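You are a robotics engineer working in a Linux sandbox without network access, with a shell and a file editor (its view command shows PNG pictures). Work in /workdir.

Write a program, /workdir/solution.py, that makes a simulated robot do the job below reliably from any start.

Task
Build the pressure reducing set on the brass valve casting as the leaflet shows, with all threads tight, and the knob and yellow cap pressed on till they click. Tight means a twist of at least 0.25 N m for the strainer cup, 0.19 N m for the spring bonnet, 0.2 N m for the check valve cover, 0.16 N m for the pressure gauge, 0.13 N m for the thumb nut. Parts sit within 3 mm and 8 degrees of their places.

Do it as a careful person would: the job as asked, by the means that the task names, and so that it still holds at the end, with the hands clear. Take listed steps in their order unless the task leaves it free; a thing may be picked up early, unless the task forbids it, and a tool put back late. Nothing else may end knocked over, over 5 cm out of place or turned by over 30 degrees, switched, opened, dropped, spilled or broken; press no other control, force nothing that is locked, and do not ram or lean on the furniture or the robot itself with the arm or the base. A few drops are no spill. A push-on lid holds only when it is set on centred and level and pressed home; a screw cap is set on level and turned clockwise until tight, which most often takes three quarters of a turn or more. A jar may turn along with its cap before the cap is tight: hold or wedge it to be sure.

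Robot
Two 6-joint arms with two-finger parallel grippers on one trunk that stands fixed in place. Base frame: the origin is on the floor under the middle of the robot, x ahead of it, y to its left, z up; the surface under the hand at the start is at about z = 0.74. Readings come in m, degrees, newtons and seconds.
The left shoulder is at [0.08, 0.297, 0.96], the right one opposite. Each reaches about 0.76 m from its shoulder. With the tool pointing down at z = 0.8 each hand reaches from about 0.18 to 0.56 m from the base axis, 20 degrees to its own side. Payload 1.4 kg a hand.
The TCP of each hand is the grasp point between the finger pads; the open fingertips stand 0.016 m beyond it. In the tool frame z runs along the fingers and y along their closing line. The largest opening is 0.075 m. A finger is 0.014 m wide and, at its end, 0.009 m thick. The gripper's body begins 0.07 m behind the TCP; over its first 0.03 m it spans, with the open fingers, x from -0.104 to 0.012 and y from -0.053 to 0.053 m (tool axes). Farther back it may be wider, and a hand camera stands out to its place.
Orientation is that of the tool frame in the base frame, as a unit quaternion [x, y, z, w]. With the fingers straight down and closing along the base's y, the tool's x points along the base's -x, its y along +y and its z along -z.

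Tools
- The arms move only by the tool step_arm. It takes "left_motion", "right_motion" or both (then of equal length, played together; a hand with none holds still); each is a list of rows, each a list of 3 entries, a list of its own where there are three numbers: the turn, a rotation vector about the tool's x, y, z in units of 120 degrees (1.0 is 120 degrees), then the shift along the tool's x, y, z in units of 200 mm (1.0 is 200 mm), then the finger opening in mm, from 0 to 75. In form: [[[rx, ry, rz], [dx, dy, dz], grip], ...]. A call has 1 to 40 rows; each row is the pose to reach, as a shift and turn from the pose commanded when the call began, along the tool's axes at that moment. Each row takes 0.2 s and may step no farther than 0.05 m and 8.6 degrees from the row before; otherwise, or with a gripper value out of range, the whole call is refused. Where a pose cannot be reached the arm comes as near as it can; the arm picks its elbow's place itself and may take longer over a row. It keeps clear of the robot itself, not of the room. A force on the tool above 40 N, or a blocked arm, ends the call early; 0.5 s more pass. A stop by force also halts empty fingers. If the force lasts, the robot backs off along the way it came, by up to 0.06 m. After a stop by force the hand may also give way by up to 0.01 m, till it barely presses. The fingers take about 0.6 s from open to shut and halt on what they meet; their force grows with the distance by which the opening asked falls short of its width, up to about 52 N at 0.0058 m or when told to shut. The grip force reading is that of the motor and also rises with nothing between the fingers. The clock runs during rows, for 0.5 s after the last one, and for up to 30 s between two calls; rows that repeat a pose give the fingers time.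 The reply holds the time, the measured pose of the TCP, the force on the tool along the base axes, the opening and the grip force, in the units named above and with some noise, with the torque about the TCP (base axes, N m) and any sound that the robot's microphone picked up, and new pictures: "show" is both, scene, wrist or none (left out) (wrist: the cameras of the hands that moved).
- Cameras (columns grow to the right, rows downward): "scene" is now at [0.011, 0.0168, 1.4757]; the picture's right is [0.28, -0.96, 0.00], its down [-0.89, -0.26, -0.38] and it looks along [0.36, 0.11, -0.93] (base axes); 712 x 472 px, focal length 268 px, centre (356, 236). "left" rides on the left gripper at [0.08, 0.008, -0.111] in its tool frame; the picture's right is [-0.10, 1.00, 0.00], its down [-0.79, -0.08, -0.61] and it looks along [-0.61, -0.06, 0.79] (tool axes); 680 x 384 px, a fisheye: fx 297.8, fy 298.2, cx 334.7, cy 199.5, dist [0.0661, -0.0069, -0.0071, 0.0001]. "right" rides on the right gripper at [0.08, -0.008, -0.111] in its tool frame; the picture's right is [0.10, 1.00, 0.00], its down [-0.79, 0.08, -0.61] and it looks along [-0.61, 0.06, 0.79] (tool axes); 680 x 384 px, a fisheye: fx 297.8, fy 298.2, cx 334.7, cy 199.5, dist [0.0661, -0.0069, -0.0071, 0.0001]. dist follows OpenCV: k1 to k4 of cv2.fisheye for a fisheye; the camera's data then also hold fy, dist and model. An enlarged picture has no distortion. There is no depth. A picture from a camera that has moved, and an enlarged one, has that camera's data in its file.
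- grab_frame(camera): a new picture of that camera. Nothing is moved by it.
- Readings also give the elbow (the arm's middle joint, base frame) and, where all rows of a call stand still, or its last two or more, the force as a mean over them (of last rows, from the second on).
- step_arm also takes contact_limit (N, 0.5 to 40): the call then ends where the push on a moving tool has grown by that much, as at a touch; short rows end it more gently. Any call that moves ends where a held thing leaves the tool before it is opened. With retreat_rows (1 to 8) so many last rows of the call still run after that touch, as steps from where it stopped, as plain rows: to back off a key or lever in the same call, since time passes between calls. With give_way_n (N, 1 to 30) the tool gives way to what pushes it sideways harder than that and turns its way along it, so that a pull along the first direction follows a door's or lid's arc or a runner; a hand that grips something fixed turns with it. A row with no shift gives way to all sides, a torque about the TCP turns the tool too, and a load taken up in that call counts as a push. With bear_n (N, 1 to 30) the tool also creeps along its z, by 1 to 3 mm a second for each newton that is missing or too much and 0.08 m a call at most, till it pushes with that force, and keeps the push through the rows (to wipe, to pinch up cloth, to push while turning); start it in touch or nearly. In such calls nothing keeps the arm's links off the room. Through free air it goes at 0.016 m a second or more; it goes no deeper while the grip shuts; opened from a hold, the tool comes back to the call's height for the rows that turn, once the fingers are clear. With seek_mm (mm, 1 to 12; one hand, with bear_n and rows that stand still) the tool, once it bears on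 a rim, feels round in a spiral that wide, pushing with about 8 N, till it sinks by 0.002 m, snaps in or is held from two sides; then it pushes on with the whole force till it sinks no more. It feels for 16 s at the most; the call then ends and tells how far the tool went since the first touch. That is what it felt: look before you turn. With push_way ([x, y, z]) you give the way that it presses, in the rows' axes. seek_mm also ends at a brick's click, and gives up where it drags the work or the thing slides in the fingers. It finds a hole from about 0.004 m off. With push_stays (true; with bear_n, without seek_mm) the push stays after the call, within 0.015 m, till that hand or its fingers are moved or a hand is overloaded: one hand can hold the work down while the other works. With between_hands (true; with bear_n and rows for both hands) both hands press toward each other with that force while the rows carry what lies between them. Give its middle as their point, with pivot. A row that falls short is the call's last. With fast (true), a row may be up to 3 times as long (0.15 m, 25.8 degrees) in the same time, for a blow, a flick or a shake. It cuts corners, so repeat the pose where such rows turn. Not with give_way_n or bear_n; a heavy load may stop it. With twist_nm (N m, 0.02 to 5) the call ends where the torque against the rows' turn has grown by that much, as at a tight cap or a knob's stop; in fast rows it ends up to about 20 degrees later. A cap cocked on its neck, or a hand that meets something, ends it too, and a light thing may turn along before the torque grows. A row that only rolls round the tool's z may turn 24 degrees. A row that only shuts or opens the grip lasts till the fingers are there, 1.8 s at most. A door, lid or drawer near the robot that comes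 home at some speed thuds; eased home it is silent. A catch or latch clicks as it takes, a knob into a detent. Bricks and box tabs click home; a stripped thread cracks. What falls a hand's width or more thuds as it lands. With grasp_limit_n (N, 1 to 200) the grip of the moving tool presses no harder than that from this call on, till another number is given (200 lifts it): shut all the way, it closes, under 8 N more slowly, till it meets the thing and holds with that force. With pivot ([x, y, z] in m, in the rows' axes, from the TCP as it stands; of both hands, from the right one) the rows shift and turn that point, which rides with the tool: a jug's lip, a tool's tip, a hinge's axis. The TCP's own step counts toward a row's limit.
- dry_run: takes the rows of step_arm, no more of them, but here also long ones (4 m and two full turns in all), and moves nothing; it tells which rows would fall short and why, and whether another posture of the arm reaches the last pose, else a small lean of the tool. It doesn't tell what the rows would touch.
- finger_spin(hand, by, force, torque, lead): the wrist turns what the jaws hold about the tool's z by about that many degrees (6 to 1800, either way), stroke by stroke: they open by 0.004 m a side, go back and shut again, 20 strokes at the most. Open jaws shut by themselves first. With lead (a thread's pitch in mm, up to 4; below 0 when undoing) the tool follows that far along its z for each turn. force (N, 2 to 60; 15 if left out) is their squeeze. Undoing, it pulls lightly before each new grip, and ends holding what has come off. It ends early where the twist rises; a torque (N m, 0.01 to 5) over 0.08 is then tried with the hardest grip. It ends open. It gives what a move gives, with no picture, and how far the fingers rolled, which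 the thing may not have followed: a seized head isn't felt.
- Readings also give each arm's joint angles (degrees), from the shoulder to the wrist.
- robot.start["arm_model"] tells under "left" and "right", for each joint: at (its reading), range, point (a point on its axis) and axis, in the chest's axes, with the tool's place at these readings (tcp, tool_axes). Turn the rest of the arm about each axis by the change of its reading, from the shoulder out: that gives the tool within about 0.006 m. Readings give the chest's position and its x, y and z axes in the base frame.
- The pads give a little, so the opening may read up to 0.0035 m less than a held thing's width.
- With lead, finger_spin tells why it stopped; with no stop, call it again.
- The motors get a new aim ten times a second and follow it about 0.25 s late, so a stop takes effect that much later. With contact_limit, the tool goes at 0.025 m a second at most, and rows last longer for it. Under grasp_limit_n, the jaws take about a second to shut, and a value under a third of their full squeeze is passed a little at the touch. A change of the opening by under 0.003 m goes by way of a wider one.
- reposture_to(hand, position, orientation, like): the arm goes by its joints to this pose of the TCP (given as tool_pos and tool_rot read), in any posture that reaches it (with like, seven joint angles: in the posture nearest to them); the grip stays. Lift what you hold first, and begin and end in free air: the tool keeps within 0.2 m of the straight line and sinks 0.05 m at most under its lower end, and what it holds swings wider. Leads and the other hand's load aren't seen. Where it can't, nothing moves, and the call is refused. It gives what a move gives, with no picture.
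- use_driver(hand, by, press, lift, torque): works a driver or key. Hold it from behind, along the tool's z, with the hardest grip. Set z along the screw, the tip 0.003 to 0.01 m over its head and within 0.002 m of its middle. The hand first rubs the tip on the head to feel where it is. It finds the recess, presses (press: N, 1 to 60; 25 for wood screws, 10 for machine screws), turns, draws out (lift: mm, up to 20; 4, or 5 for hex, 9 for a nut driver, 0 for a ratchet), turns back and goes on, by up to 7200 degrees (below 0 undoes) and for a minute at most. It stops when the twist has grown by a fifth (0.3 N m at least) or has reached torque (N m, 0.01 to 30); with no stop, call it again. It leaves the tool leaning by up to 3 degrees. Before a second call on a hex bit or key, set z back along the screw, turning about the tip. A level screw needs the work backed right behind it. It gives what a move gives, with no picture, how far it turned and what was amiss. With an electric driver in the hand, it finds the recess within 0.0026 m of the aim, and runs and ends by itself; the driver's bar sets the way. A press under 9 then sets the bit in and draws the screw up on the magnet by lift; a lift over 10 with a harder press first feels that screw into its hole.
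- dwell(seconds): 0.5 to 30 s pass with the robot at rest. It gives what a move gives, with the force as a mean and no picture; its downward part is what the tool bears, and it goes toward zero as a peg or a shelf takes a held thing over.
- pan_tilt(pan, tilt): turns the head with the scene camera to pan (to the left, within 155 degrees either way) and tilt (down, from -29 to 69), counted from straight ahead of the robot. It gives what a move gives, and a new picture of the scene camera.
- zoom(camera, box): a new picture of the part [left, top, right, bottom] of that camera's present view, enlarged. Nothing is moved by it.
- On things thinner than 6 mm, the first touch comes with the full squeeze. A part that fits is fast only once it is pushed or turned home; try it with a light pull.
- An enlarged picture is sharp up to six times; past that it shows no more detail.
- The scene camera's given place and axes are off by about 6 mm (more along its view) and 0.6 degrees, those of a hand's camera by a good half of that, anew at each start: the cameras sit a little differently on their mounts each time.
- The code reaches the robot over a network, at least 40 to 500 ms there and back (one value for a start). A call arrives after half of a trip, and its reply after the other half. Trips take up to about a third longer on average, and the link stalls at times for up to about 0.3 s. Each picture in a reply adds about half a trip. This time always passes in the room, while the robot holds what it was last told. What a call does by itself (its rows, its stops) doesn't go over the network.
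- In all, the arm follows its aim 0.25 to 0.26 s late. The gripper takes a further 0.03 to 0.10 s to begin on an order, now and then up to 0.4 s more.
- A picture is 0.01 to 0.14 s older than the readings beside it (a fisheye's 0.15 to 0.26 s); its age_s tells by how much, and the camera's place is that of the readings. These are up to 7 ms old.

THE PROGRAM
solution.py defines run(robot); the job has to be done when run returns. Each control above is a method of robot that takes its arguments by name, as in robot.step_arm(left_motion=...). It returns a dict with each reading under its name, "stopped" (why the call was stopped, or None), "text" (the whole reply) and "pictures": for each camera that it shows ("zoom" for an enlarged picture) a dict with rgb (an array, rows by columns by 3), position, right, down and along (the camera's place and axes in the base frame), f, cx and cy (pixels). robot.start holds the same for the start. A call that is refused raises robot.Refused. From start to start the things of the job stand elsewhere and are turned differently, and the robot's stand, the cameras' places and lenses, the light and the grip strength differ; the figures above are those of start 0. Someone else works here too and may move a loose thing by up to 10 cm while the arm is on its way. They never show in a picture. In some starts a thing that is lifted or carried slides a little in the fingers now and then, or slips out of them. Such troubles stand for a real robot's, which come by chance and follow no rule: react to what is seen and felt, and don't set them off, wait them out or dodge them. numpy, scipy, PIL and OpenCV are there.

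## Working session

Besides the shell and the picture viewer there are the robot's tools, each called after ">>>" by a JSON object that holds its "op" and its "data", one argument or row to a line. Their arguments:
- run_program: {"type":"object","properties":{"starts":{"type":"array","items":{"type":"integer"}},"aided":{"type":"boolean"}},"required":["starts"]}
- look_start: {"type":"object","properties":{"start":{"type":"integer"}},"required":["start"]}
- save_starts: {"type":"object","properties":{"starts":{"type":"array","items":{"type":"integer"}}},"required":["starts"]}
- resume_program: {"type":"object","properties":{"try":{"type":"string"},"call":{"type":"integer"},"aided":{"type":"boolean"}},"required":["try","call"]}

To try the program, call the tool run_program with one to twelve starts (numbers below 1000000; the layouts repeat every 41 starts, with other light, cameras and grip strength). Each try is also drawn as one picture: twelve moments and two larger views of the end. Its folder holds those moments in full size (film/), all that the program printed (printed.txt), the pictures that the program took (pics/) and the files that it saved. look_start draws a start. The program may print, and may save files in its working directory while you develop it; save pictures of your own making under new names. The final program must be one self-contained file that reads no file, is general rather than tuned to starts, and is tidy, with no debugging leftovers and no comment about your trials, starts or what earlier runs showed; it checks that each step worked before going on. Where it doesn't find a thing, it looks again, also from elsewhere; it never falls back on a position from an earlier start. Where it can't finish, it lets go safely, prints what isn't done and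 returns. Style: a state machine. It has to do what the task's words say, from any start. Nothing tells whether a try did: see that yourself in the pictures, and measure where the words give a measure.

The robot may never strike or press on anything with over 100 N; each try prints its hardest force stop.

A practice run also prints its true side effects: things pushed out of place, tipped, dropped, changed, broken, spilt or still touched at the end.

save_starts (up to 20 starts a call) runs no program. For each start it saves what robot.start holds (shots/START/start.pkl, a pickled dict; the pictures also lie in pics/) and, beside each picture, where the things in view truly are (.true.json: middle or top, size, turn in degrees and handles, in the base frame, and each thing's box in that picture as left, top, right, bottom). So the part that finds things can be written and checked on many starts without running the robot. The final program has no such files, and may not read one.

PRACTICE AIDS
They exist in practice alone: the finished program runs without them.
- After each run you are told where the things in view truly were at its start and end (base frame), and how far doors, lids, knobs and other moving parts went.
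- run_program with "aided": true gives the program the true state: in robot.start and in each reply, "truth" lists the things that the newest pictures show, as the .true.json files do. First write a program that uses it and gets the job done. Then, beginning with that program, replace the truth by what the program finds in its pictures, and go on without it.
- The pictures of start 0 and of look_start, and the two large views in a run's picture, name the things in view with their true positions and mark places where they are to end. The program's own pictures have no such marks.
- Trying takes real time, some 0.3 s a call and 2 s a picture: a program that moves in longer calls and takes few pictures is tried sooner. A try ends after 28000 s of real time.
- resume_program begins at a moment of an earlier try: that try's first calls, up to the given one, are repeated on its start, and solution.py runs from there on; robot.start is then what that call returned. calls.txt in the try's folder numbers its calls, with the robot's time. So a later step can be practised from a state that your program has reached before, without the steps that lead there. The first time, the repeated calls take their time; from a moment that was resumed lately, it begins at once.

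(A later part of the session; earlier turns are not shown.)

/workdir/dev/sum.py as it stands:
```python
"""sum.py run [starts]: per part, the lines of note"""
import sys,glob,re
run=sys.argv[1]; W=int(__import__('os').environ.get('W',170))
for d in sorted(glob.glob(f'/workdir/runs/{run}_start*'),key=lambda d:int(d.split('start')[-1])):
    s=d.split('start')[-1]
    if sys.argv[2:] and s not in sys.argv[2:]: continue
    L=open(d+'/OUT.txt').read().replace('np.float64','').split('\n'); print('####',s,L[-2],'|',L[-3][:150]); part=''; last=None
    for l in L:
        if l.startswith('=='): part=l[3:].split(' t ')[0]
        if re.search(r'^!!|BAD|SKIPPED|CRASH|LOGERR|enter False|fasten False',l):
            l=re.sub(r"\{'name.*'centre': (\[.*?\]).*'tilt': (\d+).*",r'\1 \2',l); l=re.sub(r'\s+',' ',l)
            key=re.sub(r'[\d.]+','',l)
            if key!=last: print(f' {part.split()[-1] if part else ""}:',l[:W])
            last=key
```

>>> {"op": "run_program", "data": {
  "starts": [71,43,44,52,58,61,41,45,46,47,48,49]
}}

```text
start 71: the program ran to its end; ended at 2841 s after 1798 calls; force stops 0; side effects: none; picture: runs/033_start71/film.png
truly, at the start (base frame, m): valve casting middle [0.578, -0.101, 0.773], turned -102.0 degrees; strainer mesh middle [0.602, 0.42, 0.794], turned -90.0 degrees; cup seal middle [0.464, 0.42, 0.766], turned -90.0 degrees; reducer cartridge middle [0.343, 0.295, 0.757], turned -4.0 degrees; diaphragm middle [0.464, 0.35, 0.771], turned -90.0 degrees; slip ring middle [0.547, 0.23, 0.759], turned -8.0 degrees; coil spring middle [0.576, 0.147, 0.774], turned -4.0 degrees; spring plate middle [0.379, 0.398, 0.763], turned -37.0 degrees; check valve middle [0.511, 0.502, 0.758], turned -94.0 degrees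; fibre washer middle [0.464, 0.21, 0.766], turned -90.0 degrees; stop lever middle [0.4, 0.324, 0.766], turned -90.0 degrees; strainer cup middle [0.683, 0.391, 0.771], turned -71.0 degrees; spring bonnet middle [0.399, 0.024, 0.777], turned -73.0 degrees; setting knob middle [0.469, 0.262, 0.763], turned 130.0 degrees; check valve cover middle [0.4, -0.14, 0.753], turned 166.0 degrees; test point cap middle [0.392, 0.463, 0.748], turned 90.0 degrees
truly, at the end (base frame, m): valve casting middle [0.391, -0.14, 0.773], turned -101.0 degrees; strainer mesh middle [0.403, -0.083, 0.807], turned 92.0 degrees; cup seal middle [0.403, -0.083, 0.784], turned 157.0 degrees; fibre washer middle [0.381, -0.195, 0.791], turned 14.0 degrees; stop lever middle [0.42, -0.005, 0.794], turned -104.0 degrees; strainer cup middle [0.403, -0.083, 0.816], turned 117.0 degrees; spring bonnet middle [0.391, -0.142, 0.83], turned -119.0 degrees; setting knob middle [0.391, -0.142, 0.864], turned -77.0 degrees; check valve cover middle [0.381, -0.195, 0.806], turned 66.0 degrees; test point cap middle [0.374, -0.226, 0.793], turned -153.0 degrees; pressure gauge middle [0.368, -0.259, 0.8], turned -28.0 degrees; thumb nut middle [0.414, -0.028, 0.803], turned -4.0 degrees; reducer kit board middle [0.502, 0.28, 0.754], turned -90.0 degrees; clip pack middle [0.462, 0.64, 0.749], turned -86.0 degrees

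start 43: the program ran to its end; ended at 2209 s after 1797 calls; force stops 0; side effects: none; picture: runs/033_start43/film.png
truly, at the start (base frame, m): valve casting middle [0.342, -0.32, 0.773], turned -90.0 degrees; strainer mesh middle [0.452, 0.22, 0.794], turned -90.0 degrees; cup seal middle [0.314, 0.22, 0.766], turned -90.0 degrees; reducer cartridge middle [0.357, 0.156, 0.771], turned 92.0 degrees; diaphragm middle [0.314, 0.15, 0.771], turned -90.0 degrees; slip ring middle [0.413, -0.079, 0.759], turned -107.0 degrees; coil spring middle [0.468, -0.195, 0.76], turned 34.0 degrees; spring plate middle [0.194, 0.18, 0.749], turned -71.0 degrees; check valve middle [0.402, -0.199, 0.758], turned -178.0 degrees; fibre washer middle [0.314, 0.01, 0.766], turned -90.0 degrees; stop lever middle [0.25, 0.124, 0.766], turned -90.0 degrees; strainer cup middle [0.517, 0.186, 0.771], turned -40.0 degrees; spring bonnet middle [0.399, 0.094, 0.791], turned -109.0 degrees; setting knob middle [0.245, -0.148, 0.749], turned -142.0 degrees; check valve cover middle [0.223, -0.268, 0.753], turned 47.0 degrees; test point cap middle [0.279, -0.221, 0.748], turned 123.0 degrees
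truly, at the end (base frame, m): valve casting middle [0.34, -0.32, 0.773], turned -92.0 degrees; strainer mesh middle [0.342, -0.261, 0.807], turned -167.0 degrees; cup seal middle [0.342, -0.262, 0.784], turned -72.0 degrees; stop lever middle [0.358, 0.004, 0.759], turned -120.0 degrees; strainer cup middle [0.342, -0.261, 0.816], turned -115.0 degrees; spring bonnet middle [0.34, -0.321, 0.83], turned 176.0 degrees; setting knob middle [0.34, -0.321, 0.864], turned 172.0 degrees; check valve cover middle [0.339, -0.375, 0.806], turned -62.0 degrees; test point cap middle [0.338, -0.407, 0.793], turned -46.0 degrees; pressure gauge middle [0.337, -0.441, 0.8], turned 56.0 degrees; thumb nut middle [0.343, -0.205, 0.803], turned -44.0 degrees; clip pack middle [0.312, 0.44, 0.749], turned -86.0 degrees; olive pack middle [0.422, 0.44, 0.749], turned -86.0 degrees; brown site box right inner wall middle [0.304, 0.549, 0.741], turned to 0.0 degrees (shut 90.0, open 0.0); brown site box right wall top middle [0.304, 0.578, 0.741], turned to 0.0 degrees (shut 90.0, open 0.0); brown site box right outer wall middle [0.304, 0.607, 0.741], turned to 0.0 degrees (shut 90.0, open 0.0)
truly, parts that move: brown site box right front ear turns from 90 (shut) to 0 (open) degrees: -0 at the start, -0 to -0 on the way, -0 at the end; brown site box front wall turns from 90 (shut) to 0 (open) degrees: 0 at the start, 0 to 0 on the way, 0 at the end; brown site box right outer wall turns from 90 (shut) to 0 (open) degrees: 0 at the start, 0 to 0 on the way, 0 at the end; brown site box right wall top turns from 90 (shut) to 0 (open) degrees: 0 at the start, 0 to 0 on the way, 0 at the end; brown site box right inner wall turns from 90 (shut) to 0 (open) degrees: 0 at the start, 0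 to 0 on the way, 0 at the end

start 44: the program ran to its end; ended at 2284 s after 1653 calls; force stops 0; side effects: none; picture: runs/033_start44/film.png
truly, at the start (base frame, m): valve casting middle [0.264, -0.196, 0.773], turned -83.0 degrees; strainer mesh middle [0.452, 0.37, 0.794], turned -90.0 degrees; cup seal middle [0.314, 0.37, 0.766], turned -90.0 degrees; reducer cartridge middle [0.205, 0.257, 0.757], turned 48.0 degrees; diaphragm middle [0.314, 0.3, 0.771], turned -90.0 degrees; slip ring middle [0.523, 0.28, 0.745], turned 60.0 degrees; coil spring middle [0.458, -0.102, 0.76], turned -147.0 degrees; spring plate middle [0.437, 0.122, 0.763], turned -112.0 degrees; check valve middle [0.181, 0.297, 0.75], turned 90.0 degrees; fibre washer middle [0.314, 0.16, 0.766], turned -90.0 degrees; stop lever middle [0.25, 0.274, 0.766], turned -90.0 degrees; strainer cup middle [0.522, 0.34, 0.771], turned 95.0 degrees; spring bonnet middle [0.45, 0.203, 0.791], turned 97.0 degrees; setting knob middle [0.301, 0.066, 0.763], turned 133.0 degrees; check valve cover middle [0.349, 0.237, 0.767], turned 169.0 degrees; test point cap middle [0.211, 0.112, 0.748], turned -20.0 degrees
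truly, at the end (base frame, m): valve casting middle [0.325, -0.211, 0.773], turned -90.0 degrees; strainer mesh middle [0.325, -0.153, 0.807], turned -81.0 degrees; cup seal middle [0.325, -0.153, 0.784], turned -51.0 degrees; fibre washer middle [0.324, -0.267, 0.791], turned -98.0 degrees; stop lever middle [0.327, -0.073, 0.794], turned -93.0 degrees; strainer cup middle [0.325, -0.153, 0.816], turned 127.0 degrees; spring bonnet middle [0.325, -0.213, 0.83], turned -162.0 degrees; setting knob middle [0.325, -0.213, 0.864], turned 97.0 degrees; check valve cover middle [0.324, -0.267, 0.806], turned 129.0 degrees; test point cap middle [0.324, -0.299, 0.793], turned -76.0 degrees; pressure gauge middle [0.324, -0.333, 0.8], turned -48.0 degrees; thumb nut middle [0.326, -0.097, 0.803], turned 28.0 degrees; reducer kit board middle [0.352, 0.23, 0.754], turned -90.0 degrees; clip pack middle [0.312, 0.59, 0.749], turned -86.0 degrees; olive pack middle [0.422, 0.59, 0.749], turned -86.0 degrees; brown site box right inner wall middle [0.304, 0.699, 0.741], turned to 0.0 degrees (shut 90.0, open 0.0)
truly, parts that move: brown site box right inner wall turns from 90 (shut) to 0 (open) degrees: 0 at the start, 0 to 0 on the way, 0 at the end; brown site box right wall top turns from 90 (shut) to 0 (open) degrees: 0 at the start, 0 to 0 on the way, 0 at the end

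start 52: the program ran to its end; ended at 2065 s after 1600 calls; force stops 0; side effects: none; picture: runs/033_start52/film.png
truly, at the start (base frame, m): valve casting middle [0.338, -0.303, 0.773], turned -102.0 degrees; strainer mesh middle [0.452, 0.27, 0.794], turned -90.0 degrees; cup seal middle [0.314, 0.27, 0.766], turned -90.0 degrees; reducer cartridge middle [0.405, 0.107, 0.771], turned 31.0 degrees; diaphragm middle [0.314, 0.2, 0.771], turned -90.0 degrees; slip ring middle [0.359, -0.001, 0.759], turned 106.0 degrees; coil spring middle [0.24, -0.036, 0.774], turned -38.0 degrees; spring plate middle [0.244, 0.273, 0.763], turned -24.0 degrees; check valve middle [0.357, 0.127, 0.772], turned -36.0 degrees; fibre washer middle [0.314, 0.06, 0.766], turned -90.0 degrees; stop lever middle [0.25, 0.174, 0.766], turned -90.0 degrees; strainer cup middle [0.5, 0.33, 0.771], turned 56.0 degrees; spring bonnet middle [0.349, 0.362, 0.777], turned -89.0 degrees; setting knob middle [0.46, -0.07, 0.749], turned -161.0 degrees; check valve cover middle [0.192, 0.27, 0.753], turned 85.0 degrees; test point cap middle [0.287, 0.108, 0.762], turned 92.0 degrees
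truly, at the end (base frame, m): valve casting middle [0.331, -0.301, 0.773], turned -99.0 degrees; strainer mesh middle [0.339, -0.243, 0.807], turned -171.0 degrees; cup seal middle [0.339, -0.243, 0.784], turned -171.0 degrees; fibre washer middle [0.321, -0.356, 0.791], turned 112.0 degrees; stop lever middle [0.353, -0.165, 0.794], turned -101.0 degrees; strainer cup middle [0.34, -0.243, 0.816], turned -46.0 degrees; spring bonnet middle [0.33, -0.302, 0.83], turned -136.0 degrees; setting knob middle [0.33, -0.302, 0.864], turned 120.0 degrees; check valve cover middle [0.322, -0.356, 0.806], turned -135.0 degrees; test point cap middle [0.317, -0.387, 0.793], turned -127.0 degrees; pressure gauge middle [0.312, -0.421, 0.8], turned 29.0 degrees; thumb nut middle [0.348, -0.188, 0.803], turned -129.0 degrees; clip pack middle [0.312, 0.49, 0.749], turned -86.0 degrees; olive pack middle [0.422, 0.49, 0.749], turned -86.0 degrees; reducer kit board middle [0.352, 0.13, 0.754], turned -90.0 degrees; brown site box right inner wall middle [0.304, 0.599, 0.741], turned to 0.0 degrees (shut 90.0, open 0.0)
truly, parts that move: brown site box right front ear turns from 90 (shut) to 0 (open) degrees: -0 at the start, -0 to -0 on the way, -0 at the end; brown site box right inner wall turns from 90 (shut) to 0 (open) degrees: 0 at the start, 0 to 0 on the way, 0 at the end; brown site box right wall top turns from 90 (shut) to 0 (open) degrees: 0 at the start, 0 to 0 on the way, 0 at the end; brown site box right outer wall turns from 90 (shut) to 0 (open) degrees: 0 at the start, 0 to 0 on the way, 0 at the end; brown site box front wall turns from 90 (shut) to 0 (open) degrees: 0 at the start, 0 to 0 on the way, 0 at the end

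start 58: the program ran to its end; ended at 2500 s after 1817 calls; force stops 0; side effects: none; picture: runs/033_start58/film.png
truly, at the start (base frame, m): valve casting middle [0.341, -0.141, 0.773], turned 99.0 degrees; strainer mesh middle [0.552, 0.37, 0.794], turned -90.0 degrees; cup seal middle [0.414, 0.37, 0.766], turned -90.0 degrees; reducer cartridge middle [0.467, 0.331, 0.77], turned -105.0 degrees; diaphragm middle [0.414, 0.3, 0.771], turned -90.0 degrees; slip ring middle [0.55, 0.213, 0.759], turned -34.0 degrees; coil spring middle [0.509, 0.019, 0.76], turned 84.0 degrees; spring plate middle [0.293, 0.326, 0.749], turned -40.0 degrees; check valve middle [0.447, 0.118, 0.772], turned -80.0 degrees; fibre washer middle [0.414, 0.16, 0.766], turned -90.0 degrees; stop lever middle [0.35, 0.274, 0.766], turned -90.0 degrees; strainer cup middle [0.626, 0.406, 0.771], turned -156.0 degrees; spring bonnet middle [0.333, 0.189, 0.791], turned 148.0 degrees; setting knob middle [0.537, 0.116, 0.763], turned -158.0 degrees; check valve cover middle [0.344, 0.365, 0.767], turned 13.0 degrees; test point cap middle [0.487, 0.41, 0.748], turned 0.0 degrees
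truly, at the end (base frame, m): valve casting middle [0.343, -0.14, 0.773], turned 99.0 degrees; strainer mesh middle [0.351, -0.197, 0.807], turned -130.0 degrees; cup seal middle [0.351, -0.198, 0.784], turned -152.0 degrees; fibre washer middle [0.334, -0.085, 0.791], turned -155.0 degrees; stop lever middle [0.362, -0.277, 0.794], turned 95.0 degrees; strainer cup middle [0.351, -0.197, 0.816], turned 74.0 degrees; spring bonnet middle [0.342, -0.138, 0.83], turned 58.0 degrees; setting knob middle [0.342, -0.138, 0.864], turned -16.0 degrees; check valve cover middle [0.334, -0.085, 0.806], turned -24.0 degrees; test point cap middle [0.33, -0.053, 0.793], turned -152.0 degrees; pressure gauge middle [0.325, -0.019, 0.8], turned -156.0 degrees; thumb nut middle [0.36, -0.253, 0.803], turned -134.0 degrees; reducer kit board middle [0.452, 0.23, 0.754], turned -90.0 degrees; clip pack middle [0.412, 0.59, 0.749], turned -86.0 degrees; olive pack middle [0.522, 0.59, 0.749], turned -86.0 degrees; brown site box right inner wall middle [0.404, 0.699, 0.741], turned to 0.0 degrees (shut 90.0, open 0.0)
truly, parts that move: brown site box right front ear turns from 90 (shut) to 0 (open) degrees: -0 at the start, -0 to -0 on the way, -0 at the end; brown site box right inner wall turns from 90 (shut) to 0 (open) degrees: 0 at the start, 0 to 0 on the way, 0 at the end; brown site box right wall top turns from 90 (shut) to 0 (open) degrees: 0 at the start, 0 to 0 on the way, 0 at the end

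start 61: the program ran to its end; ended at 2569 s after 1809 calls; force stops 0; side effects: none; picture: runs/033_start61/film.png
truly, at the start (base frame, m): valve casting middle [0.337, -0.171, 0.773], turned 49.0 degrees; strainer mesh middle [0.452, 0.32, 0.794], turned -90.0 degrees; cup seal middle [0.314, 0.32, 0.766], turned -90.0 degrees; reducer cartridge middle [0.542, 0.284, 0.757], turned -29.0 degrees; diaphragm middle [0.314, 0.25, 0.771], turned -90.0 degrees; slip ring middle [0.433, 0.255, 0.759], turned -15.0 degrees; coil spring middle [0.365, 0.391, 0.76], turned -41.0 degrees; spring plate middle [0.243, 0.377, 0.749], turned -123.0 degrees; check valve middle [0.471, 0.104, 0.772], turned -142.0 degrees; fibre washer middle [0.314, 0.11, 0.766], turned -90.0 degrees; stop lever middle [0.25, 0.224, 0.766], turned -90.0 degrees; strainer cup middle [0.463, 0.383, 0.771], turned -150.0 degrees; spring bonnet middle [0.232, 0.304, 0.791], turned -70.0 degrees; setting knob middle [0.468, 0.178, 0.763], turned 116.0 degrees; check valve cover middle [0.24, 0.119, 0.767], turned -9.0 degrees; test point cap middle [0.17, 0.116, 0.748], turned 74.0 degrees
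truly, at the end (base frame, m): valve casting middle [0.379, -0.173, 0.773], turned 51.0 degrees; strainer mesh middle [0.341, -0.219, 0.807], turned -162.0 degrees; cup seal middle [0.341, -0.219, 0.784], turned -177.0 degrees; fibre washer middle [0.414, -0.131, 0.791], turned 137.0 degrees; stop lever middle [0.29, -0.279, 0.794], turned 47.0 degrees; strainer cup middle [0.342, -0.219, 0.816], turned 120.0 degrees; spring bonnet middle [0.38, -0.172, 0.83], turned -138.0 degrees; setting knob middle [0.38, -0.172, 0.864], turned 48.0 degrees; check valve cover middle [0.414, -0.13, 0.806], turned 9.0 degrees; test point cap middle [0.434, -0.106, 0.793], turned 112.0 degrees; pressure gauge middle [0.456, -0.08, 0.8], turned 142.0 degrees; thumb nut middle [0.306, -0.262, 0.803], turned -159.0 degrees; reducer kit board middle [0.352, 0.18, 0.754], turned -90.0 degrees; clip pack middle [0.312, 0.54, 0.749], turned -86.0 degrees; olive pack middle [0.422, 0.54, 0.749], turned -86.0 degrees; brown site box right inner wall middle [0.304, 0.649, 0.741], turned to 0.0 degrees (shut 90.0, open 0.0)
truly, parts that move: brown site box right front ear turns from 90 (shut) to 0 (open) degrees: -0 at the start, -0 to -0 on the way, -0 at the end; brown site box right inner wall turns from 90 (shut) to 0 (open) degrees: 0 at the start, 0 to 0 on the way, 0 at the end; brown site box right wall top turns from 90 (shut) to 0 (open) degrees: 0 at the start, 0 to 0 on the way, 0 at the end

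start 41: the program ran to its end; ended at 2137 s after 1598 calls; force stops 0; side effects: none; picture: runs/033_start41/film.png
truly, at the start (base frame, m): valve casting middle [0.373, -0.15, 0.773], turned -89.0 degrees; strainer mesh middle [0.502, 0.42, 0.794], turned -90.0 degrees; cup seal middle [0.364, 0.42, 0.766], turned -90.0 degrees; reducer cartridge middle [0.572, 0.375, 0.757], turned 80.0 degrees; diaphragm middle [0.364, 0.35, 0.771], turned -90.0 degrees; slip ring middle [0.504, 0.103, 0.755], turned 13.0 degrees; coil spring middle [0.291, 0.212, 0.774], turned 128.0 degrees; spring plate middle [0.467, 0.023, 0.749], turned 79.0 degrees; check valve middle [0.399, 0.088, 0.758], turned 154.0 degrees; fibre washer middle [0.364, 0.21, 0.766], turned -90.0 degrees; stop lever middle [0.3, 0.324, 0.766], turned -90.0 degrees; strainer cup middle [0.498, 0.323, 0.785], turned 14.0 degrees; spring bonnet middle [0.345, 0.033, 0.762], turned -18.0 degrees; setting knob middle [0.271, 0.457, 0.757], turned 42.0 degrees; check valve cover middle [0.439, 0.181, 0.767], turned 100.0 degrees; test point cap middle [0.518, -0.05, 0.748], turned -39.0 degrees
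truly, at the end (base frame, m): valve casting middle [0.373, -0.149, 0.773], turned -91.0 degrees; strainer mesh middle [0.373, -0.09, 0.807], turned -176.0 degrees; cup seal middle [0.374, -0.09, 0.784], turned -145.0 degrees; fibre washer middle [0.373, -0.204, 0.791], turned 117.0 degrees; stop lever middle [0.376, -0.011, 0.794], turned -93.0 degrees; strainer cup middle [0.374, -0.09, 0.816], turned -58.0 degrees; spring bonnet middle [0.373, -0.15, 0.83], turned 35.0 degrees; setting knob middle [0.373, -0.15, 0.864], turned -25.0 degrees; check valve cover middle [0.373, -0.204, 0.806], turned -46.0 degrees; test point cap middle [0.372, -0.236, 0.793], turned -38.0 degrees; pressure gauge middle [0.372, -0.27, 0.8], turned -148.0 degrees; thumb nut middle [0.374, -0.034, 0.803], turned 20.0 degrees; reducer kit board middle [0.402, 0.28, 0.754], turned -90.0 degrees; clip pack middle [0.362, 0.64, 0.749], turned -86.0 degrees; olive pack middle [0.472, 0.64, 0.749], turned -86.0 degrees; brown site box right inner wall middle [0.354, 0.749, 0.741], turned to 0.0 degrees (shut 90.0, open 0.0)
truly, parts that move: brown site box right inner wall turns from 90 (shut) to 0 (open) degrees: 0 at the start, 0 to 0 on the way, 0 at the end

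start 45: the program ran to its end; ended at 2121 s after 1700 calls; force stops 0; side effects: none; picture: runs/033_start45/film.png
truly, at the start (base frame, m): valve casting middle [0.41, -0.198, 0.773], turned -86.0 degrees; strainer mesh middle [0.552, 0.37, 0.794], turned -90.0 degrees; cup seal middle [0.414, 0.37, 0.766], turned -90.0 degrees; reducer cartridge middle [0.624, 0.403, 0.757], turned 117.0 degrees; diaphragm middle [0.414, 0.3, 0.771], turned -90.0 degrees; slip ring middle [0.346, 0.033, 0.745], turned -125.0 degrees; coil spring middle [0.453, 0.46, 0.76], turned -1.0 degrees; spring plate middle [0.293, 0.291, 0.749], turned -87.0 degrees; check valve middle [0.558, 0.288, 0.772], turned -85.0 degrees; fibre washer middle [0.414, 0.16, 0.766], turned -90.0 degrees; stop lever middle [0.35, 0.274, 0.766], turned -90.0 degrees; strainer cup middle [0.547, 0.233, 0.785], turned -168.0 degrees; spring bonnet middle [0.449, 0.0, 0.762], turned -179.0 degrees; setting knob middle [0.516, 0.432, 0.749], turned 57.0 degrees; check valve cover middle [0.322, -0.036, 0.753], turned -14.0 degrees; test point cap middle [0.534, -0.192, 0.748], turned -158.0 degrees
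truly, at the end (base frame, m): valve casting middle [0.406, -0.201, 0.773], turned -83.0 degrees; strainer mesh middle [0.398, -0.143, 0.807], turned -143.0 degrees; cup seal middle [0.398, -0.143, 0.784], turned 128.0 degrees; fibre washer middle [0.412, -0.256, 0.791], turned 41.0 degrees; stop lever middle [0.39, -0.064, 0.794], turned -86.0 degrees; strainer cup middle [0.399, -0.143, 0.816], turned 145.0 degrees; spring bonnet middle [0.406, -0.202, 0.83], turned -71.0 degrees; setting knob middle [0.406, -0.202, 0.864], turned -36.0 degrees; check valve cover middle [0.412, -0.256, 0.806], turned -119.0 degrees; test point cap middle [0.416, -0.288, 0.793], turned -167.0 degrees; pressure gauge middle [0.42, -0.321, 0.8], turned 28.0 degrees; thumb nut middle [0.392, -0.087, 0.803], turned 10.0 degrees; reducer kit board middle [0.452, 0.23, 0.754], turned -90.0 degrees; clip pack middle [0.412, 0.59, 0.749], turned -86.0 degrees; olive pack middle [0.522, 0.59, 0.749], turned -86.0 degrees; brown site box right inner wall middle [0.404, 0.699, 0.741], turned to 0.0 degrees (shut 90.0, open 0.0)
truly, parts that move: brown site box right inner wall turns from 90 (shut) to 0 (open) degrees: 0 at the start, 0 to 0 on the way, 0 at the end

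start 46: the program ran to its end; ended at 2350 s after 1803 calls; force stops 0; side effects: none; picture: runs/033_start46/film.png
truly, at the start (base frame, m): valve casting middle [0.498, -0.149, 0.773], turned -99.0 degrees; strainer mesh middle [0.602, 0.42, 0.794], turned -90.0 degrees; cup seal middle [0.464, 0.42, 0.766], turned -90.0 degrees; reducer cartridge middle [0.695, 0.356, 0.757], turned 101.0 degrees; diaphragm middle [0.464, 0.35, 0.771], turned -90.0 degrees; slip ring middle [0.609, 0.001, 0.745], turned -14.0 degrees; coil spring middle [0.663, 0.41, 0.76], turned -59.0 degrees; spring plate middle [0.647, 0.33, 0.752], turned -12.0 degrees; check valve middle [0.407, 0.491, 0.75], turned -179.0 degrees; fibre washer middle [0.464, 0.21, 0.766], turned -90.0 degrees; stop lever middle [0.4, 0.324, 0.766], turned -90.0 degrees; strainer cup middle [0.565, 0.481, 0.771], turned 168.0 degrees; spring bonnet middle [0.567, 0.148, 0.791], turned 24.0 degrees; setting knob middle [0.466, 0.09, 0.749], turned 59.0 degrees; check valve cover middle [0.35, 0.207, 0.753], turned 37.0 degrees; test point cap middle [0.509, 0.252, 0.762], turned 151.0 degrees
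truly, at the end (base frame, m): valve casting middle [0.409, -0.167, 0.773], turned -94.0 degrees; strainer mesh middle [0.413, -0.109, 0.807], turned -2.0 degrees; cup seal middle [0.413, -0.109, 0.784], turned 134.0 degrees; fibre washer middle [0.405, -0.222, 0.791], turned 38.0 degrees; stop lever middle [0.42, -0.029, 0.794], turned -96.0 degrees; strainer cup middle [0.413, -0.108, 0.816], turned 55.0 degrees; spring bonnet middle [0.409, -0.168, 0.83], turned -173.0 degrees; setting knob middle [0.409, -0.168, 0.864], turned 0.0 degrees; check valve cover middle [0.405, -0.222, 0.806], turned 165.0 degrees; test point cap middle [0.403, -0.254, 0.793], turned 179.0 degrees; pressure gauge middle [0.401, -0.288, 0.8], turned -108.0 degrees; thumb nut middle [0.417, -0.052, 0.803], turned -33.0 degrees; reducer kit board middle [0.502, 0.28, 0.754], turned -90.0 degrees; clip pack middle [0.462, 0.64, 0.749], turned -86.0 degrees

start 47: the program ran to its end; ended at 2528 s after 1765 calls; force stops 0; side effects: none; picture: runs/033_start47/film.png
truly, at the start (base frame, m): valve casting middle [0.459, -0.191, 0.773], turned -80.0 degrees; strainer mesh middle [0.502, 0.37, 0.794], turned -90.0 degrees; cup seal middle [0.364, 0.37, 0.766], turned -90.0 degrees; reducer cartridge middle [0.344, 0.439, 0.757], turned 21.0 degrees; diaphragm middle [0.364, 0.3, 0.771], turned -90.0 degrees; slip ring middle [0.337, 0.031, 0.745], turned 72.0 degrees; coil spring middle [0.251, 0.308, 0.76], turned 106.0 degrees; spring plate middle [0.524, 0.07, 0.763], turned 0.0 degrees; check valve middle [0.583, 0.32, 0.758], turned 15.0 degrees; fibre washer middle [0.364, 0.16, 0.766], turned -90.0 degrees; stop lever middle [0.3, 0.274, 0.766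], turned -90.0 degrees; strainer cup middle [0.459, 0.095, 0.785], turned 43.0 degrees; spring bonnet middle [0.41, 0.451, 0.777], turned 29.0 degrees; setting knob middle [0.241, -0.012, 0.749], turned 128.0 degrees; check valve cover middle [0.258, 0.052, 0.759], turned -176.0 degrees; test point cap middle [0.248, 0.236, 0.748], turned 12.0 degrees
truly, at the end (base frame, m): valve casting middle [0.438, -0.192, 0.773], turned -88.0 degrees; strainer mesh middle [0.436, -0.134, 0.807], turned 175.0 degrees; cup seal middle [0.436, -0.134, 0.784], turned -163.0 degrees; stop lever middle [0.434, -0.054, 0.794], turned -91.0 degrees; strainer cup middle [0.436, -0.133, 0.816], turned -3.0 degrees; spring bonnet middle [0.438, -0.193, 0.83], turned -29.0 degrees; setting knob middle [0.438, -0.193, 0.864], turned 87.0 degrees; check valve cover middle [0.44, -0.247, 0.806], turned 87.0 degrees; test point cap middle [0.441, -0.279, 0.793], turned 165.0 degrees; pressure gauge middle [0.442, -0.313, 0.8], turned 13.0 degrees; thumb nut middle [0.434, -0.077, 0.803], turned -17.0 degrees; reducer kit board middle [0.402, 0.23, 0.754], turned -90.0 degrees; clip pack middle [0.362, 0.59, 0.749], turned -86.0 degrees; olive pack middle [0.472, 0.59, 0.749], turned -86.0 degrees; brown site box right inner wall middle [0.354, 0.699, 0.741], turned to 0.0 degrees (shut 90.0, open 0.0); brown site box right wall top middle [0.354, 0.728, 0.741], turned to 0.0 degrees (shut 90.0, open 0.0)
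truly, parts that move: brown site box right front ear turns from 90 (shut) to 0 (open) degrees: -0 at the start, -0 to -0 on the way, -0 at the end; brown site box right inner wall turns from 90 (shut) to 0 (open) degrees: 0 at the start, 0 to 0 on the way, 0 at the end; brown site box right wall top turns from 90 (shut) to 0 (open) degrees: 0 at the start, 0 to 0 on the way, 0 at the end; brown site box right outer wall turns from 90 (shut) to 0 (open) degrees: 0 at the start, 0 to 0 on the way, 0 at the end; brown site box front wall turns from 90 (shut) to 0 (open) degrees: 0 at the start, 0 to 0 on the way, 0 at the end

start 48: the program ran to its end; ended at 1937 s after 1545 calls; force stops 0; side effects: none; picture: runs/033_start48/film.png
truly, at the start (base frame, m): valve casting middle [0.486, -0.179, 0.773], turned 95.0 degrees; strainer mesh middle [0.552, 0.32, 0.794], turned -90.0 degrees; cup seal middle [0.414, 0.32, 0.766], turned -90.0 degrees; reducer cartridge middle [0.539, 0.201, 0.771], turned -2.0 degrees; diaphragm middle [0.414, 0.25, 0.771], turned -90.0 degrees; slip ring middle [0.577, -0.002, 0.753], turned 162.0 degrees; coil spring middle [0.359, -0.106, 0.76], turned 71.0 degrees; spring plate middle [0.404, -0.042, 0.749], turned -89.0 degrees; check valve middle [0.58, -0.104, 0.758], turned -103.0 degrees; fibre washer middle [0.414, 0.11, 0.766], turned -90.0 degrees; stop lever middle [0.35, 0.224, 0.766], turned -90.0 degrees; strainer cup middle [0.636, 0.267, 0.771], turned -171.0 degrees; spring bonnet middle [0.513, 0.409, 0.777], turned 51.0 degrees; setting knob middle [0.331, -0.018, 0.749], turned 114.0 degrees; check valve cover middle [0.354, -0.229, 0.753], turned 176.0 degrees; test point cap middle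 [0.527, -0.039, 0.748], turned 4.0 degrees
truly, at the end (base frame, m): valve casting middle [0.488, -0.177, 0.773], turned 95.0 degrees; strainer mesh middle [0.493, -0.235, 0.807], turned -80.0 degrees; fibre washer middle [0.483, -0.121, 0.791], turned 69.0 degrees; stop lever middle [0.5, -0.314, 0.794], turned 93.0 degrees; strainer cup middle [0.494, -0.235, 0.816], turned 144.0 degrees; spring bonnet middle [0.488, -0.175, 0.83], turned 23.0 degrees; setting knob middle [0.488, -0.175, 0.864], turned 99.0 degrees; check valve cover middle [0.483, -0.121, 0.806], turned -102.0 degrees; test point cap middle [0.48, -0.09, 0.793], turned -67.0 degrees; pressure gauge middle [0.477, -0.056, 0.8], turned 30.0 degrees; thumb nut middle [0.499, -0.291, 0.803], turned 79.0 degrees; clip pack middle [0.412, 0.54, 0.749], turned -86.0 degrees; reducer kit board middle [0.452, 0.18, 0.754], turned -90.0 degrees; olive pack middle [0.522, 0.54, 0.749], turned -86.0 degrees; brown site box right inner wall middle [0.404, 0.649, 0.741], turned to 0.0 degrees (shut 90.0, open 0.0); brown site box right wall top middle [0.404, 0.678, 0.741], turned to 0.0 degrees (shut 90.0, open 0.0)
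truly, parts that move: brown site box right inner wall turns from 90 (shut) to 0 (open) degrees: 0 at the start, 0 to 0 on the way, 0 at the end; brown site box right wall top turns from 90 (shut) to 0 (open) degrees: 0 at the start, 0 to 0 on the way, 0 at the end

start 49: the program ran to its end; ended at 2444 s after 1559 calls; force stops 0; side effects: none; picture: runs/033_start49/film.png
truly, at the start (base frame, m): valve casting middle [0.419, -0.318, 0.773], turned -110.0 degrees; strainer mesh middle [0.602, 0.27, 0.794], turned -90.0 degrees; cup seal middle [0.464, 0.27, 0.766], turned -90.0 degrees; reducer cartridge middle [0.684, 0.304, 0.757], turned 52.0 degrees; diaphragm middle [0.464, 0.2, 0.771], turned -90.0 degrees; slip ring middle [0.401, -0.05, 0.754], turned 157.0 degrees; coil spring middle [0.342, -0.023, 0.76], turned 83.0 degrees; spring plate middle [0.592, 0.157, 0.763], turned 153.0 degrees; check valve middle [0.38, 0.097, 0.772], turned 115.0 degrees; fibre washer middle [0.464, 0.06, 0.766], turned -90.0 degrees; stop lever middle [0.4, 0.174, 0.766], turned -90.0 degrees; strainer cup middle [0.498, 0.129, 0.785], turned 121.0 degrees; spring bonnet middle [0.534, 0.29, 0.791], turned -154.0 degrees; setting knob middle [0.52, -0.096, 0.749], turned -151.0 degrees; check valve cover middle [0.603, -0.104, 0.753], turned 10.0 degrees; test point cap middle [0.475, -0.077, 0.748], turned 46.0 degrees
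truly, at the end (base frame, m): valve casting middle [0.418, -0.317, 0.773], turned -112.0 degrees; strainer mesh middle [0.44, -0.263, 0.807], turned -155.0 degrees; cup seal middle [0.44, -0.263, 0.784], turned -102.0 degrees; stop lever middle [0.472, -0.19, 0.794], turned -116.0 degrees; strainer cup middle [0.44, -0.263, 0.816], turned 26.0 degrees; spring bonnet middle [0.417, -0.319, 0.83], turned 156.0 degrees; setting knob middle [0.417, -0.319, 0.864], turned 87.0 degrees; check valve cover middle [0.397, -0.369, 0.806], turned -104.0 degrees; test point cap middle [0.385, -0.398, 0.793], turned -13.0 degrees; pressure gauge middle [0.372, -0.43, 0.8], turned -24.0 degrees; thumb nut middle [0.461, -0.211, 0.803], turned -75.0 degrees; clip pack middle [0.462, 0.49, 0.749], turned -86.0 degrees; brown site box right inner wall middle [0.454, 0.599, 0.741], turned to 0.0 degrees (shut 90.0, open 0.0); reducer kit board middle [0.502, 0.13, 0.754], turned -90.0 degrees; olive pack middle [0.572, 0.49, 0.749], turned -86.0 degrees; brown site box right wall top middle [0.454, 0.628, 0.741], turned to 0.0 degrees (shut 90.0, open 0.0)
truly, parts that move: brown site box right front ear turns from 90 (shut) to 0 (open) degrees: -0 at the start, -0 to -0 on the way, -0 at the end; brown site box front wall turns from 90 (shut) to 0 (open) degrees: 0 at the start, 0 to 0 on the way, 0 at the end; brown site box right inner wall turns from 90 (shut) to 0 (open) degrees: 0 at the start, 0 to 0 on the way, 0 at the end; brown site box right wall top turns from 90 (shut) to 0 (open) degrees: 0 at the start, 0 to 0 on the way, 0 at the end
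```

```bash
cd /workdir && W=190 python3 dev/sum.py 033
```

```text
#### 41 END t 2137 cpu 180 | The set is built.
#### 43 END t 2209 cpu 270 | The set is built.
 ring: !! check the slip ring is not seen to be in its place t 557 n 452 None
 lever: !! fetch the stop lever is not where it was seen t 1655 n 1370 None
 lever: !! fetch the stop lever was handled often, to no avail t 1835 n 1521 None
 lever: SKIPPED stop lever
#### 44 END t 2284 cpu 226 | The set is built.
 valve: !! fetch the check valve is not where it was seen t 1175 n 858 None
#### 45 END t 2121 cpu 178 | The set is built.
 ring:  enter False L[ 0.7 0.2 74. ] S[-2.3 -0.3 63.4] start 58 n 555
 ring:  enter False L[ 0.5 -0. 72.6] S[-1.6 -0. 63.3] start 58 n 571
#### 46 END t 2350 cpu 226 | The set is built.
 seal:  enter False L[ 0. -0. 58.8] S[-1. -0.4 52.8] start 43 n 158
 seal:  enter False L[-0.2 -0. 56.3] S[ 1.8 1.2 51.1] start 43 n 174
 plate: !! fetch the fingers did not get down to the spring plate t 853 n 704 None
 washer:  enter False L[-0.5 -0.1 62.9] S[-1.2 -0.1 59.4] start 50 n 1061
#### 47 END t 2528 cpu 247 | The set is built.
 gauge: !! fit the pressure gauge slipped out of the fingers t 1713 n 1228 None
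 gauge: !! fetch the fingers did not get down to the pressure gauge t 1871 n 1356 None
#### 48 END t 1937 cpu 175 | The set is built.
#### 49 END t 2444 cpu 186 | The set is built.
 knob: !! fetch the fingers did not get down to the setting knob t 1210 n 786 None
#### 52 END t 2065 cpu 201 | The set is built.
 washer: !! fit the fibre washer slipped out of the fingers t 983 n 770 None
 cover: !! fetch the fingers did not close on the check valve cover as they should t 1128 n 911 None
 cap: !! fit there is no room to fit the test point cap t 1446 n 1160 None
#### 58 END t 2500 cpu 226 | The set is built.
 spring: !! fetch the fingers did not get down to the coil spring t 723 n 524 None
 lever: !! fit there is no room to fit the stop lever t 1989 n 1447 None
#### 61 END t 2569 cpu 264 | The set is built.
 plate: !! fetch the fingers did not get down to the spring plate t 861 n 634 None
 nut:  fasten False -54 77 80 80 80 80 80 80 80 [-5.2 1.1 59.9] F -1
 nut: !! fit the thumb nut slipped out of the fingers t 2297 n 1635 None
#### 71 END t 2841 cpu 222 | The set is built.
```

```bash
cd /workdir && sed -n '/== stop lever/,/== thumb nut/p' runs/033_start43/OUT.txt | cut -c1-210
```

```text
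== stop lever t 1499
  look l stop lever mat 0 c0.49 [0.81, 0.77] moved [ 0.26 -0.13 -0.06] tilt 1 None n 1226
    closed at [-0.77  0.92  0.54]
  pick l stop lever c 3.7 lean 0 at [0.24 0.14] w 17/15.8 ok True t 1515
  put [ 0.33 -0.05  0.75] q 0
  look r stop lever mat 1 c0.77 s0.79 [0.77, 0.83] moved [-0.42  1.97 -1.01] tilt 179 None n 1261
  pick r stop lever c 0.4 lean 0 at [ 0.35 -0.03] w 17/32.9 ok False t 1534
  look r stop lever mat 1 c0.85 s0.73 [0.83, 0.8] moved [-0.25 -0.16  0.  ] tilt 178 None n 1266
    closed at [-0.47 -0.08 -0.97]
  pick r stop lever c 1.6 lean -180 at [ 0.35 -0.03] w 17/15.6 ok True t 1551
  put [ 0.43 -0.33  0.75] q 2
  look r stop lever mat 1 c0.89 s0.87 [0.71, 0.79] moved [ 0.26 -0.43 -0.07] tilt 179 None n 1297
    closed at [0.12 0.59 1.51]
  pick r stop lever c 9.3 lean -150 at [ 0.44 -0.36] w 17/15.5 ok True t 1580
    held [0.79, 0.82, 0.48] d [-0.88 -0.09  0.74] axis [-26.89   0.11]
  put [ 0.43 -0.15  0.75] q 1
  look l stop lever mat 1 c0.00 s0.00 s0.46 [0.71] moved [  1.88  23.19 -26.49] tilt 179 None n 1328
  pick l stop lever c 7.3 lean 42 at [ 0.43 -0.13] w 17/30.3 ok False t 1604
  look r stop lever mat 1 c0.92 s0.92 [0.75, 0.85] moved [-0.32 -4.21 -0.05] tilt 179 None n 1335
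    closed at [ 0.31 -0.4   1.3 ]
  pick r stop lever c 9.5 lean -150 at [ 0.43 -0.12] w 17/15.8 ok True t 1623
    held [0.66, 0.42, 0.39] d [-0.99 -0.3  -0.  ] axis [-28.96   0.01]
  put [ 0.41 -0.15  0.8 ] q 1
  look l stop lever mat 1 c0.00 s0.00 s0.31 [] moved None tilt None None n 1365
  look l stop lever mat 1 c0.00 s0.00 s0.12 [] moved None tilt None None n 1370
!! fetch the stop lever is not where it was seen t 1655 n 1370 None
Setback in fetch: the stop lever is not where it was seen
SURVEY t 1670 missing ['stop lever'] casting [ 333.9  -311.31] -90 sh 0.52 tilted {} mem 364
  scan left [0.2  0.34] ['stop lever']
  scan left [0.2  0.18] ['stop lever']
  scan left [0.2  0.02] ['stop lever']
  scan right [ 0.2  -0.14] ['stop lever']
  scan right [ 0.2 -0.3] ['stop lever']
  scan right [ 0.2  -0.46] ['stop lever']
  scan left [0.35 0.34] ['stop lever']
  scan left [0.35 0.18] ['stop lever']
  scan left [0.35 0.02] ['stop lever']
  scan right [ 0.35 -0.14] []
  look l stop lever mat 1 c0.13 s0.22 [0.51] moved [  1.06 -20.16  -8.98] tilt 179 None n 1448
  pick l stop lever c 7.3 lean 132 at [ 0.41 -0.11] w 17/31.2 ok False t 1747
  look r stop lever mat 1 c0.01 s0.29 [0.58, 0.71] moved [-0.06 19.79  6.98] tilt 178 None n 1455
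  pick r stop lever c 1.9 lean -180 at [ 0.41 -0.14] w 17/31.3 ok False t 1757
  look l stop lever mat 1 c0.19 s0.31 [0.49] moved [  0.06 -13.65  -7.02] tilt 179 None n 1461
  pick l stop lever c 7.2 lean 132 at [ 0.41 -0.11] w 17/31.2 ok False t 1765
  look r stop lever mat 1 c0.02 s0.27 [0.47] moved [ 0.05  2.69 -0.02] tilt 180 None n 1468
  pick r stop lever c 9.6 lean 132 at [ 0.41 -0.11] w 15/23.2 ok False t 1775
  look r stop lever mat 1 c0.00 s0.39 [0.78, 0.68] moved [-0.53 11.65  8.08] tilt 177 None n 1474
  pick r stop lever c 1.8 lean -180 at [ 0.41 -0.12] w 17/31.0 ok False t 1781
  look l stop lever mat 1 c0.30 s0.29 [0.56] moved [ 0.38 -1.14  0.02] tilt 178 None n 1480
    closed at [-0.1   0.47  0.81]
  pick l stop lever c 7.2 lean 132 at [ 0.41 -0.11] w 17/15.7 ok True t 1800
    held [0.62, 0.62, 0.26] d [-1.39 -0.47 -0.98] axis [46.07 -0.15]
  put [0.38 0.06 0.81] q 1
  look r stop lever mat 1 c0.00 s0.00 s0.01 s0.35 [] moved None tilt None None n 1513
  look r stop lever mat 1 c0.00 s0.00 s0.53 [0.67] moved [-18.31 -43.15 -27.5 ] tilt 1 None n 1518
  pick r stop lever c 7.1 lean 42 at [0.36 0.05] w 17/33.1 ok False t 1835
!! fetch the stop lever was handled often, to no avail t 1835 n 1521 None
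Setback in fetch: the stop lever was handled often, to no avail
SURVEY t 1851 missing [] casting [ 333.92 -311.32] -90 sh 0.52 tilted {} mem 364
!! fetch the stop lever was handled often, to no avail t 1851 n 1542 None
Setback in fetch: the stop lever was handled often, to no avail
SURVEY t 1867 missing [] casting [ 333.9  -311.31] -90 sh 0.52 tilted {} mem 364
!! fetch the stop lever was handled often, to no avail t 1867 n 1559 None
Setback in fetch: the stop lever was handled often, to no avail
SURVEY t 1882 missing [] casting [ 333.92 -311.31] -90 sh 0.52 tilted {} mem 364
!! fetch the stop lever was handled often, to no avail t 1882 n 1576 None
Setback in fetch: the stop lever was handled often, to no avail
SURVEY t 1898 missing [] casting [ 333.92 -311.32] -90 sh 0.53 tilted {} mem 364
!! fetch the stop lever was handled often, to no avail t 1898 n 1593 None
Setback in fetch: the stop lever was handled often, to no avail
SURVEY t 1914 missing [] casting [ 333.91 -311.31] -90 sh 0.52 tilted {} mem 364
!! fetch the stop lever was handled often, to no avail t 1914 n 1610 None
Setback in fetch: the stop lever was handled often, to no avail
SURVEY t 1930 missing [] casting [ 333.92 -311.32] -90 sh 0.53 tilted {} mem 364
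!! fetch the stop lever was handled often, to no avail t 1930 n 1627 None
SKIPPED stop lever
SURVEY t 1946 missing [] casting [ 333.92 -311.32] -90 sh 0.53 tilted {} mem 364
== thumb nut t 1946
```

```bash
cd /workdir && cat dev/v1.py; cat dev/off.py; cat dev/w2.py | head -40
```

```text
exec(open('/workdir/dev/rp.py').read())
ims=[]
for a in sys.argv[1:]:
    f,n=a.split(':'); pm=picmap(f); n=max(k for k in pm if k<=int(n)); ims.append(label(fit(cv2.imread(pm[n])[:,:,::-1].copy(),600,339),f'{f} {n}'))
save('m',sheet(ims,2 if len(ims)<7 else 3))
"""offline planning: hands_at(folder, n) gives a Handling as it stood at call n"""
exec(open('/workdir/dev/rp.py').read())
class OffArm(Arm):
    def __init__(s,hand,x=None,mount=None):
        s.hand=hand; s.model=ArmModel(hand); s.play=np.zeros(6); s.grip=s.width=75.; s.aim=None
        if x is not None: s.model.x=x.copy()
        s.q=inverse(hand,HOME[hand],tool_turn(0)); s.mount_p,s.mount_R,s.camera=mount
    def blocked(s,postures):
        cloud=gripper_cloud(0,40)[::2]
        return np.array([BODY.distance(placed(cloud,*s.model.pose(q,s.play))).min()<-0.004 for q in postures])
class OffRig: pass
def kept(folder):
    fn=f'/workdir/keep/{folder}.pkl'
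    if not os.path.exists(fn):
        n,wide,T=next(head_sets(folder)); weight=MatMap(T).weight>0
        C={c[0]:c[3] for c in calls(folder)}; R=recs(folder); X={}; M={}
        for h in SIDE:
            m=ArmModel(h); last=None
            for r in R[1:]:
                if 'models' in r: m.x=r['models'][h]; continue
                k=max(k for k in C if k<=r['n'] and h+'_tool_pos' in C[k]); q=q_of(C[k],h)
                if last is None or norm(q-last)>0.05: m.learn(q,np.zeros(6),*r['arms'][h][:2],np.diag([1e-6]*3+[1e-5]*3)); last=q
            X[h]=m.x; cam=load(f'/workdir/start0/pics/000_{h}.png'); cam.rgb=None
            r0=dict(left=([0.3057,0.2506,0.9742],[0,1,.003,.002]),right=([0.2697,-0.0334,0.9759],[-.003,1,.004,-.001]))[h]; p,Rr=np.array(r0[0]),from_quaternion(r0[1])
            M[h]=(Rr.T@(cam.p-p),Rr.T@cam.R,cam.__dict__)
        pickle.dump(dict(weight=np.packbits(weight),X=X,M=M,recs=R),open(fn,'wb'))
    return pickle.load(open(fn,'rb'))
def hands_at(folder,n,tags=None):
    K=kept(folder); r=[r for r in K['recs'] if r['n']<=n and (tags is None or r['tag'] in tags)][-1]
    rig=OffRig(); rig.board=Board(*r['board']); rig.mat=OffRig(); rig.mat.grid=plane_grid(MAP_ORIGIN,MAP_SHAPE,MM,TABLE_Z); rig.mat.weight=np.unpackbits(K['weight']).reshape(MAP_SHAPE)
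    def cam(d): v=object.__new__(View); v.__dict__.update(d); return v
    rig.arms={h:OffArm(h,K['X'][h],(*K['M'][h][:2],cam(K['M'][h][2]))) for h in SIDE}
    S=Scene(rig); S.casting=Solid(CASTING,*r['casting']); S.add_leaflet(r['leaflet'] and Solid(LEAFLET,*r['leaflet']))
    S.fitted=list(r['fitted']); S.loose={k:Solid(SHAPES[k],*v) for k,v in r['loose'].items()}
    H=Handling(rig,S); H.make_way=lambda *a:None; H.rec=r; return H
def plan_pic(H,stances=(),solids=()):
    S=H.scene; T=S.terrain(); h=np.maximum(T.floor,T.things); im=cv2.applyColorMap(np.clip((h-.73)/.14*255,0,255).astype(np.uint8),cv2.COLORMAP_VIRIDIS)[...,::-1].copy()
    for s in stances:
        c=placed(gripper_cloud(round(s.width),round(s.opening)),s.p,s.R); i,j=cells_of(c); im[i,j]=np.where(c[:,2:]<.8,(255,0,0),(255,200,200))
    for s in solids: im[cells_of(s.skin(2*MM)[0])]=(255,255,255)
    return np.ascontiguousarray(im[::-1,::-1])
def say(g): return g and f'{g.arm.hand[0]} c {g.cost:.1f} lean {g.lean/DEG:.0f} yaw {azimuth(g.R[:,1])/DEG-90:.0f} pitch {np.arctan2(g.R[2,0],-g.R[2,2])/DEG:.0f} p {g.p*1000} open {g.opening:.0f}'
"""Monte-Carlo of the fetch loop: w2.py seed count [rolled]"""
exec(open('/workdir/dev/off.py').read())
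import time
FOLD=[f'027_start{s}' for s in (2,3,4,5,6,7,9,11,12,13)]
def hit(S,part,z0):
    sk=part.skin(3*MM)[0]
    if z0<BOARD_Z-MM and (S.board.outside(sk[sk[:,2]<BOARD_Z])<0).any(): return True
    if BODY.distance(sk).min()<0: return True
    return any(o.distance(sk).min()<0 for o in S.solids()+[S.leaflet] if o and norm(o.middle-part.middle)<o.size+part.size)
def case(seed,rolled):
    rng=np.random.default_rng(seed); f=FOLD[rng.integers(len(FOLD))]
    kinds=[k for k in KINDS.values() if not rolled or (k.round and len(k.lies)>2 and k.name not in('slip ring','spring plate'))]
    k=kinds[rng.integers(len(kinds))]; idx=list(KINDS).index(k.name)
    R=kept(f)['recs']; r=[r for r in R if r['tag'] in('survey','check') and len(r['fitted'])<=idx][-1]
    H=hands_at(f,r['n'],('survey','check')); S=H.scene; S.fitted=list(KINDS)[:idx]
    home=S.loose.get(k.name); S.loose={n:p for n,p in S.loose.items() if n not in S.fitted and n!=k.name}
    lie=(min(range(len(k.lies)),key=lambda i:abs(k.lies[i][0]-np.pi/2)) if rolled else rng.integers(len(k.lies)))
    if k.either_way and k.lies[lie][0]>3: lie=0
    a=home.middle if home else S.board.centre; b=S.casting.at([k.port,0,0])
    while True:
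        t=rng.random(); p=at_height(np.r_[a[:2],0]*(1-t)+b*t+heading(rng.random()*7)*rng.random()*0.1,0.8)
        if not(0.17<p[0]<0.6) or not S.board.in_work_area(p): continue
        Rr=rot_z(rng.random()*7)@rot([k.lies[lie][0],0,0]); part=Solid(k.shape,p-Rr@ball_of(k.shape)[0],Rr); part=S.settled(k,part,lie); z0=S.floor[cells_of(part.middle)]
        if z0>BOARD_Z+MM or (z0>TABLE_Z+MM and S.board.outside(part.middle)>-0.015) or hit(S,part,z0): continue
        if not rolled: break
        if z0>TABLE_Z+MM: continue
        way=rng.choice([-1,1]); ok=False
        for i in range(110):
            d=unit(cross(part.axis,UP))*way
            for turn in (0,3,-3,6,-6):
                q=part.turned(part.middle,rot_z(turn*DEG)); q=Solid(q.shape,q.p+d*MM*(1 if turn==0 else 0.4),q.R)
                if not hit(S,q,z0): part=q; break
            else: ok=True; break
        if ok: break
    S.loose[k.name]=part; return H,k,lie,f,rng
def loop(H,k,rng,log):
    S=H.scene
    for n in range(8):
        if H.final_grasp(k): return n
        for moved in itertools.chain([k],H.hemming(k)):
```

```bash
cd /workdir && rm -f tmp/m.png && python3 dev/v1.py 033_start43:1226 033_start43:1261 033_start43:1266 033_start43:1297 033_start43:1328 033_start43:1335 033_start43:1448 033_start43:1474 033_start43:1518
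```

```text
(no output)
```

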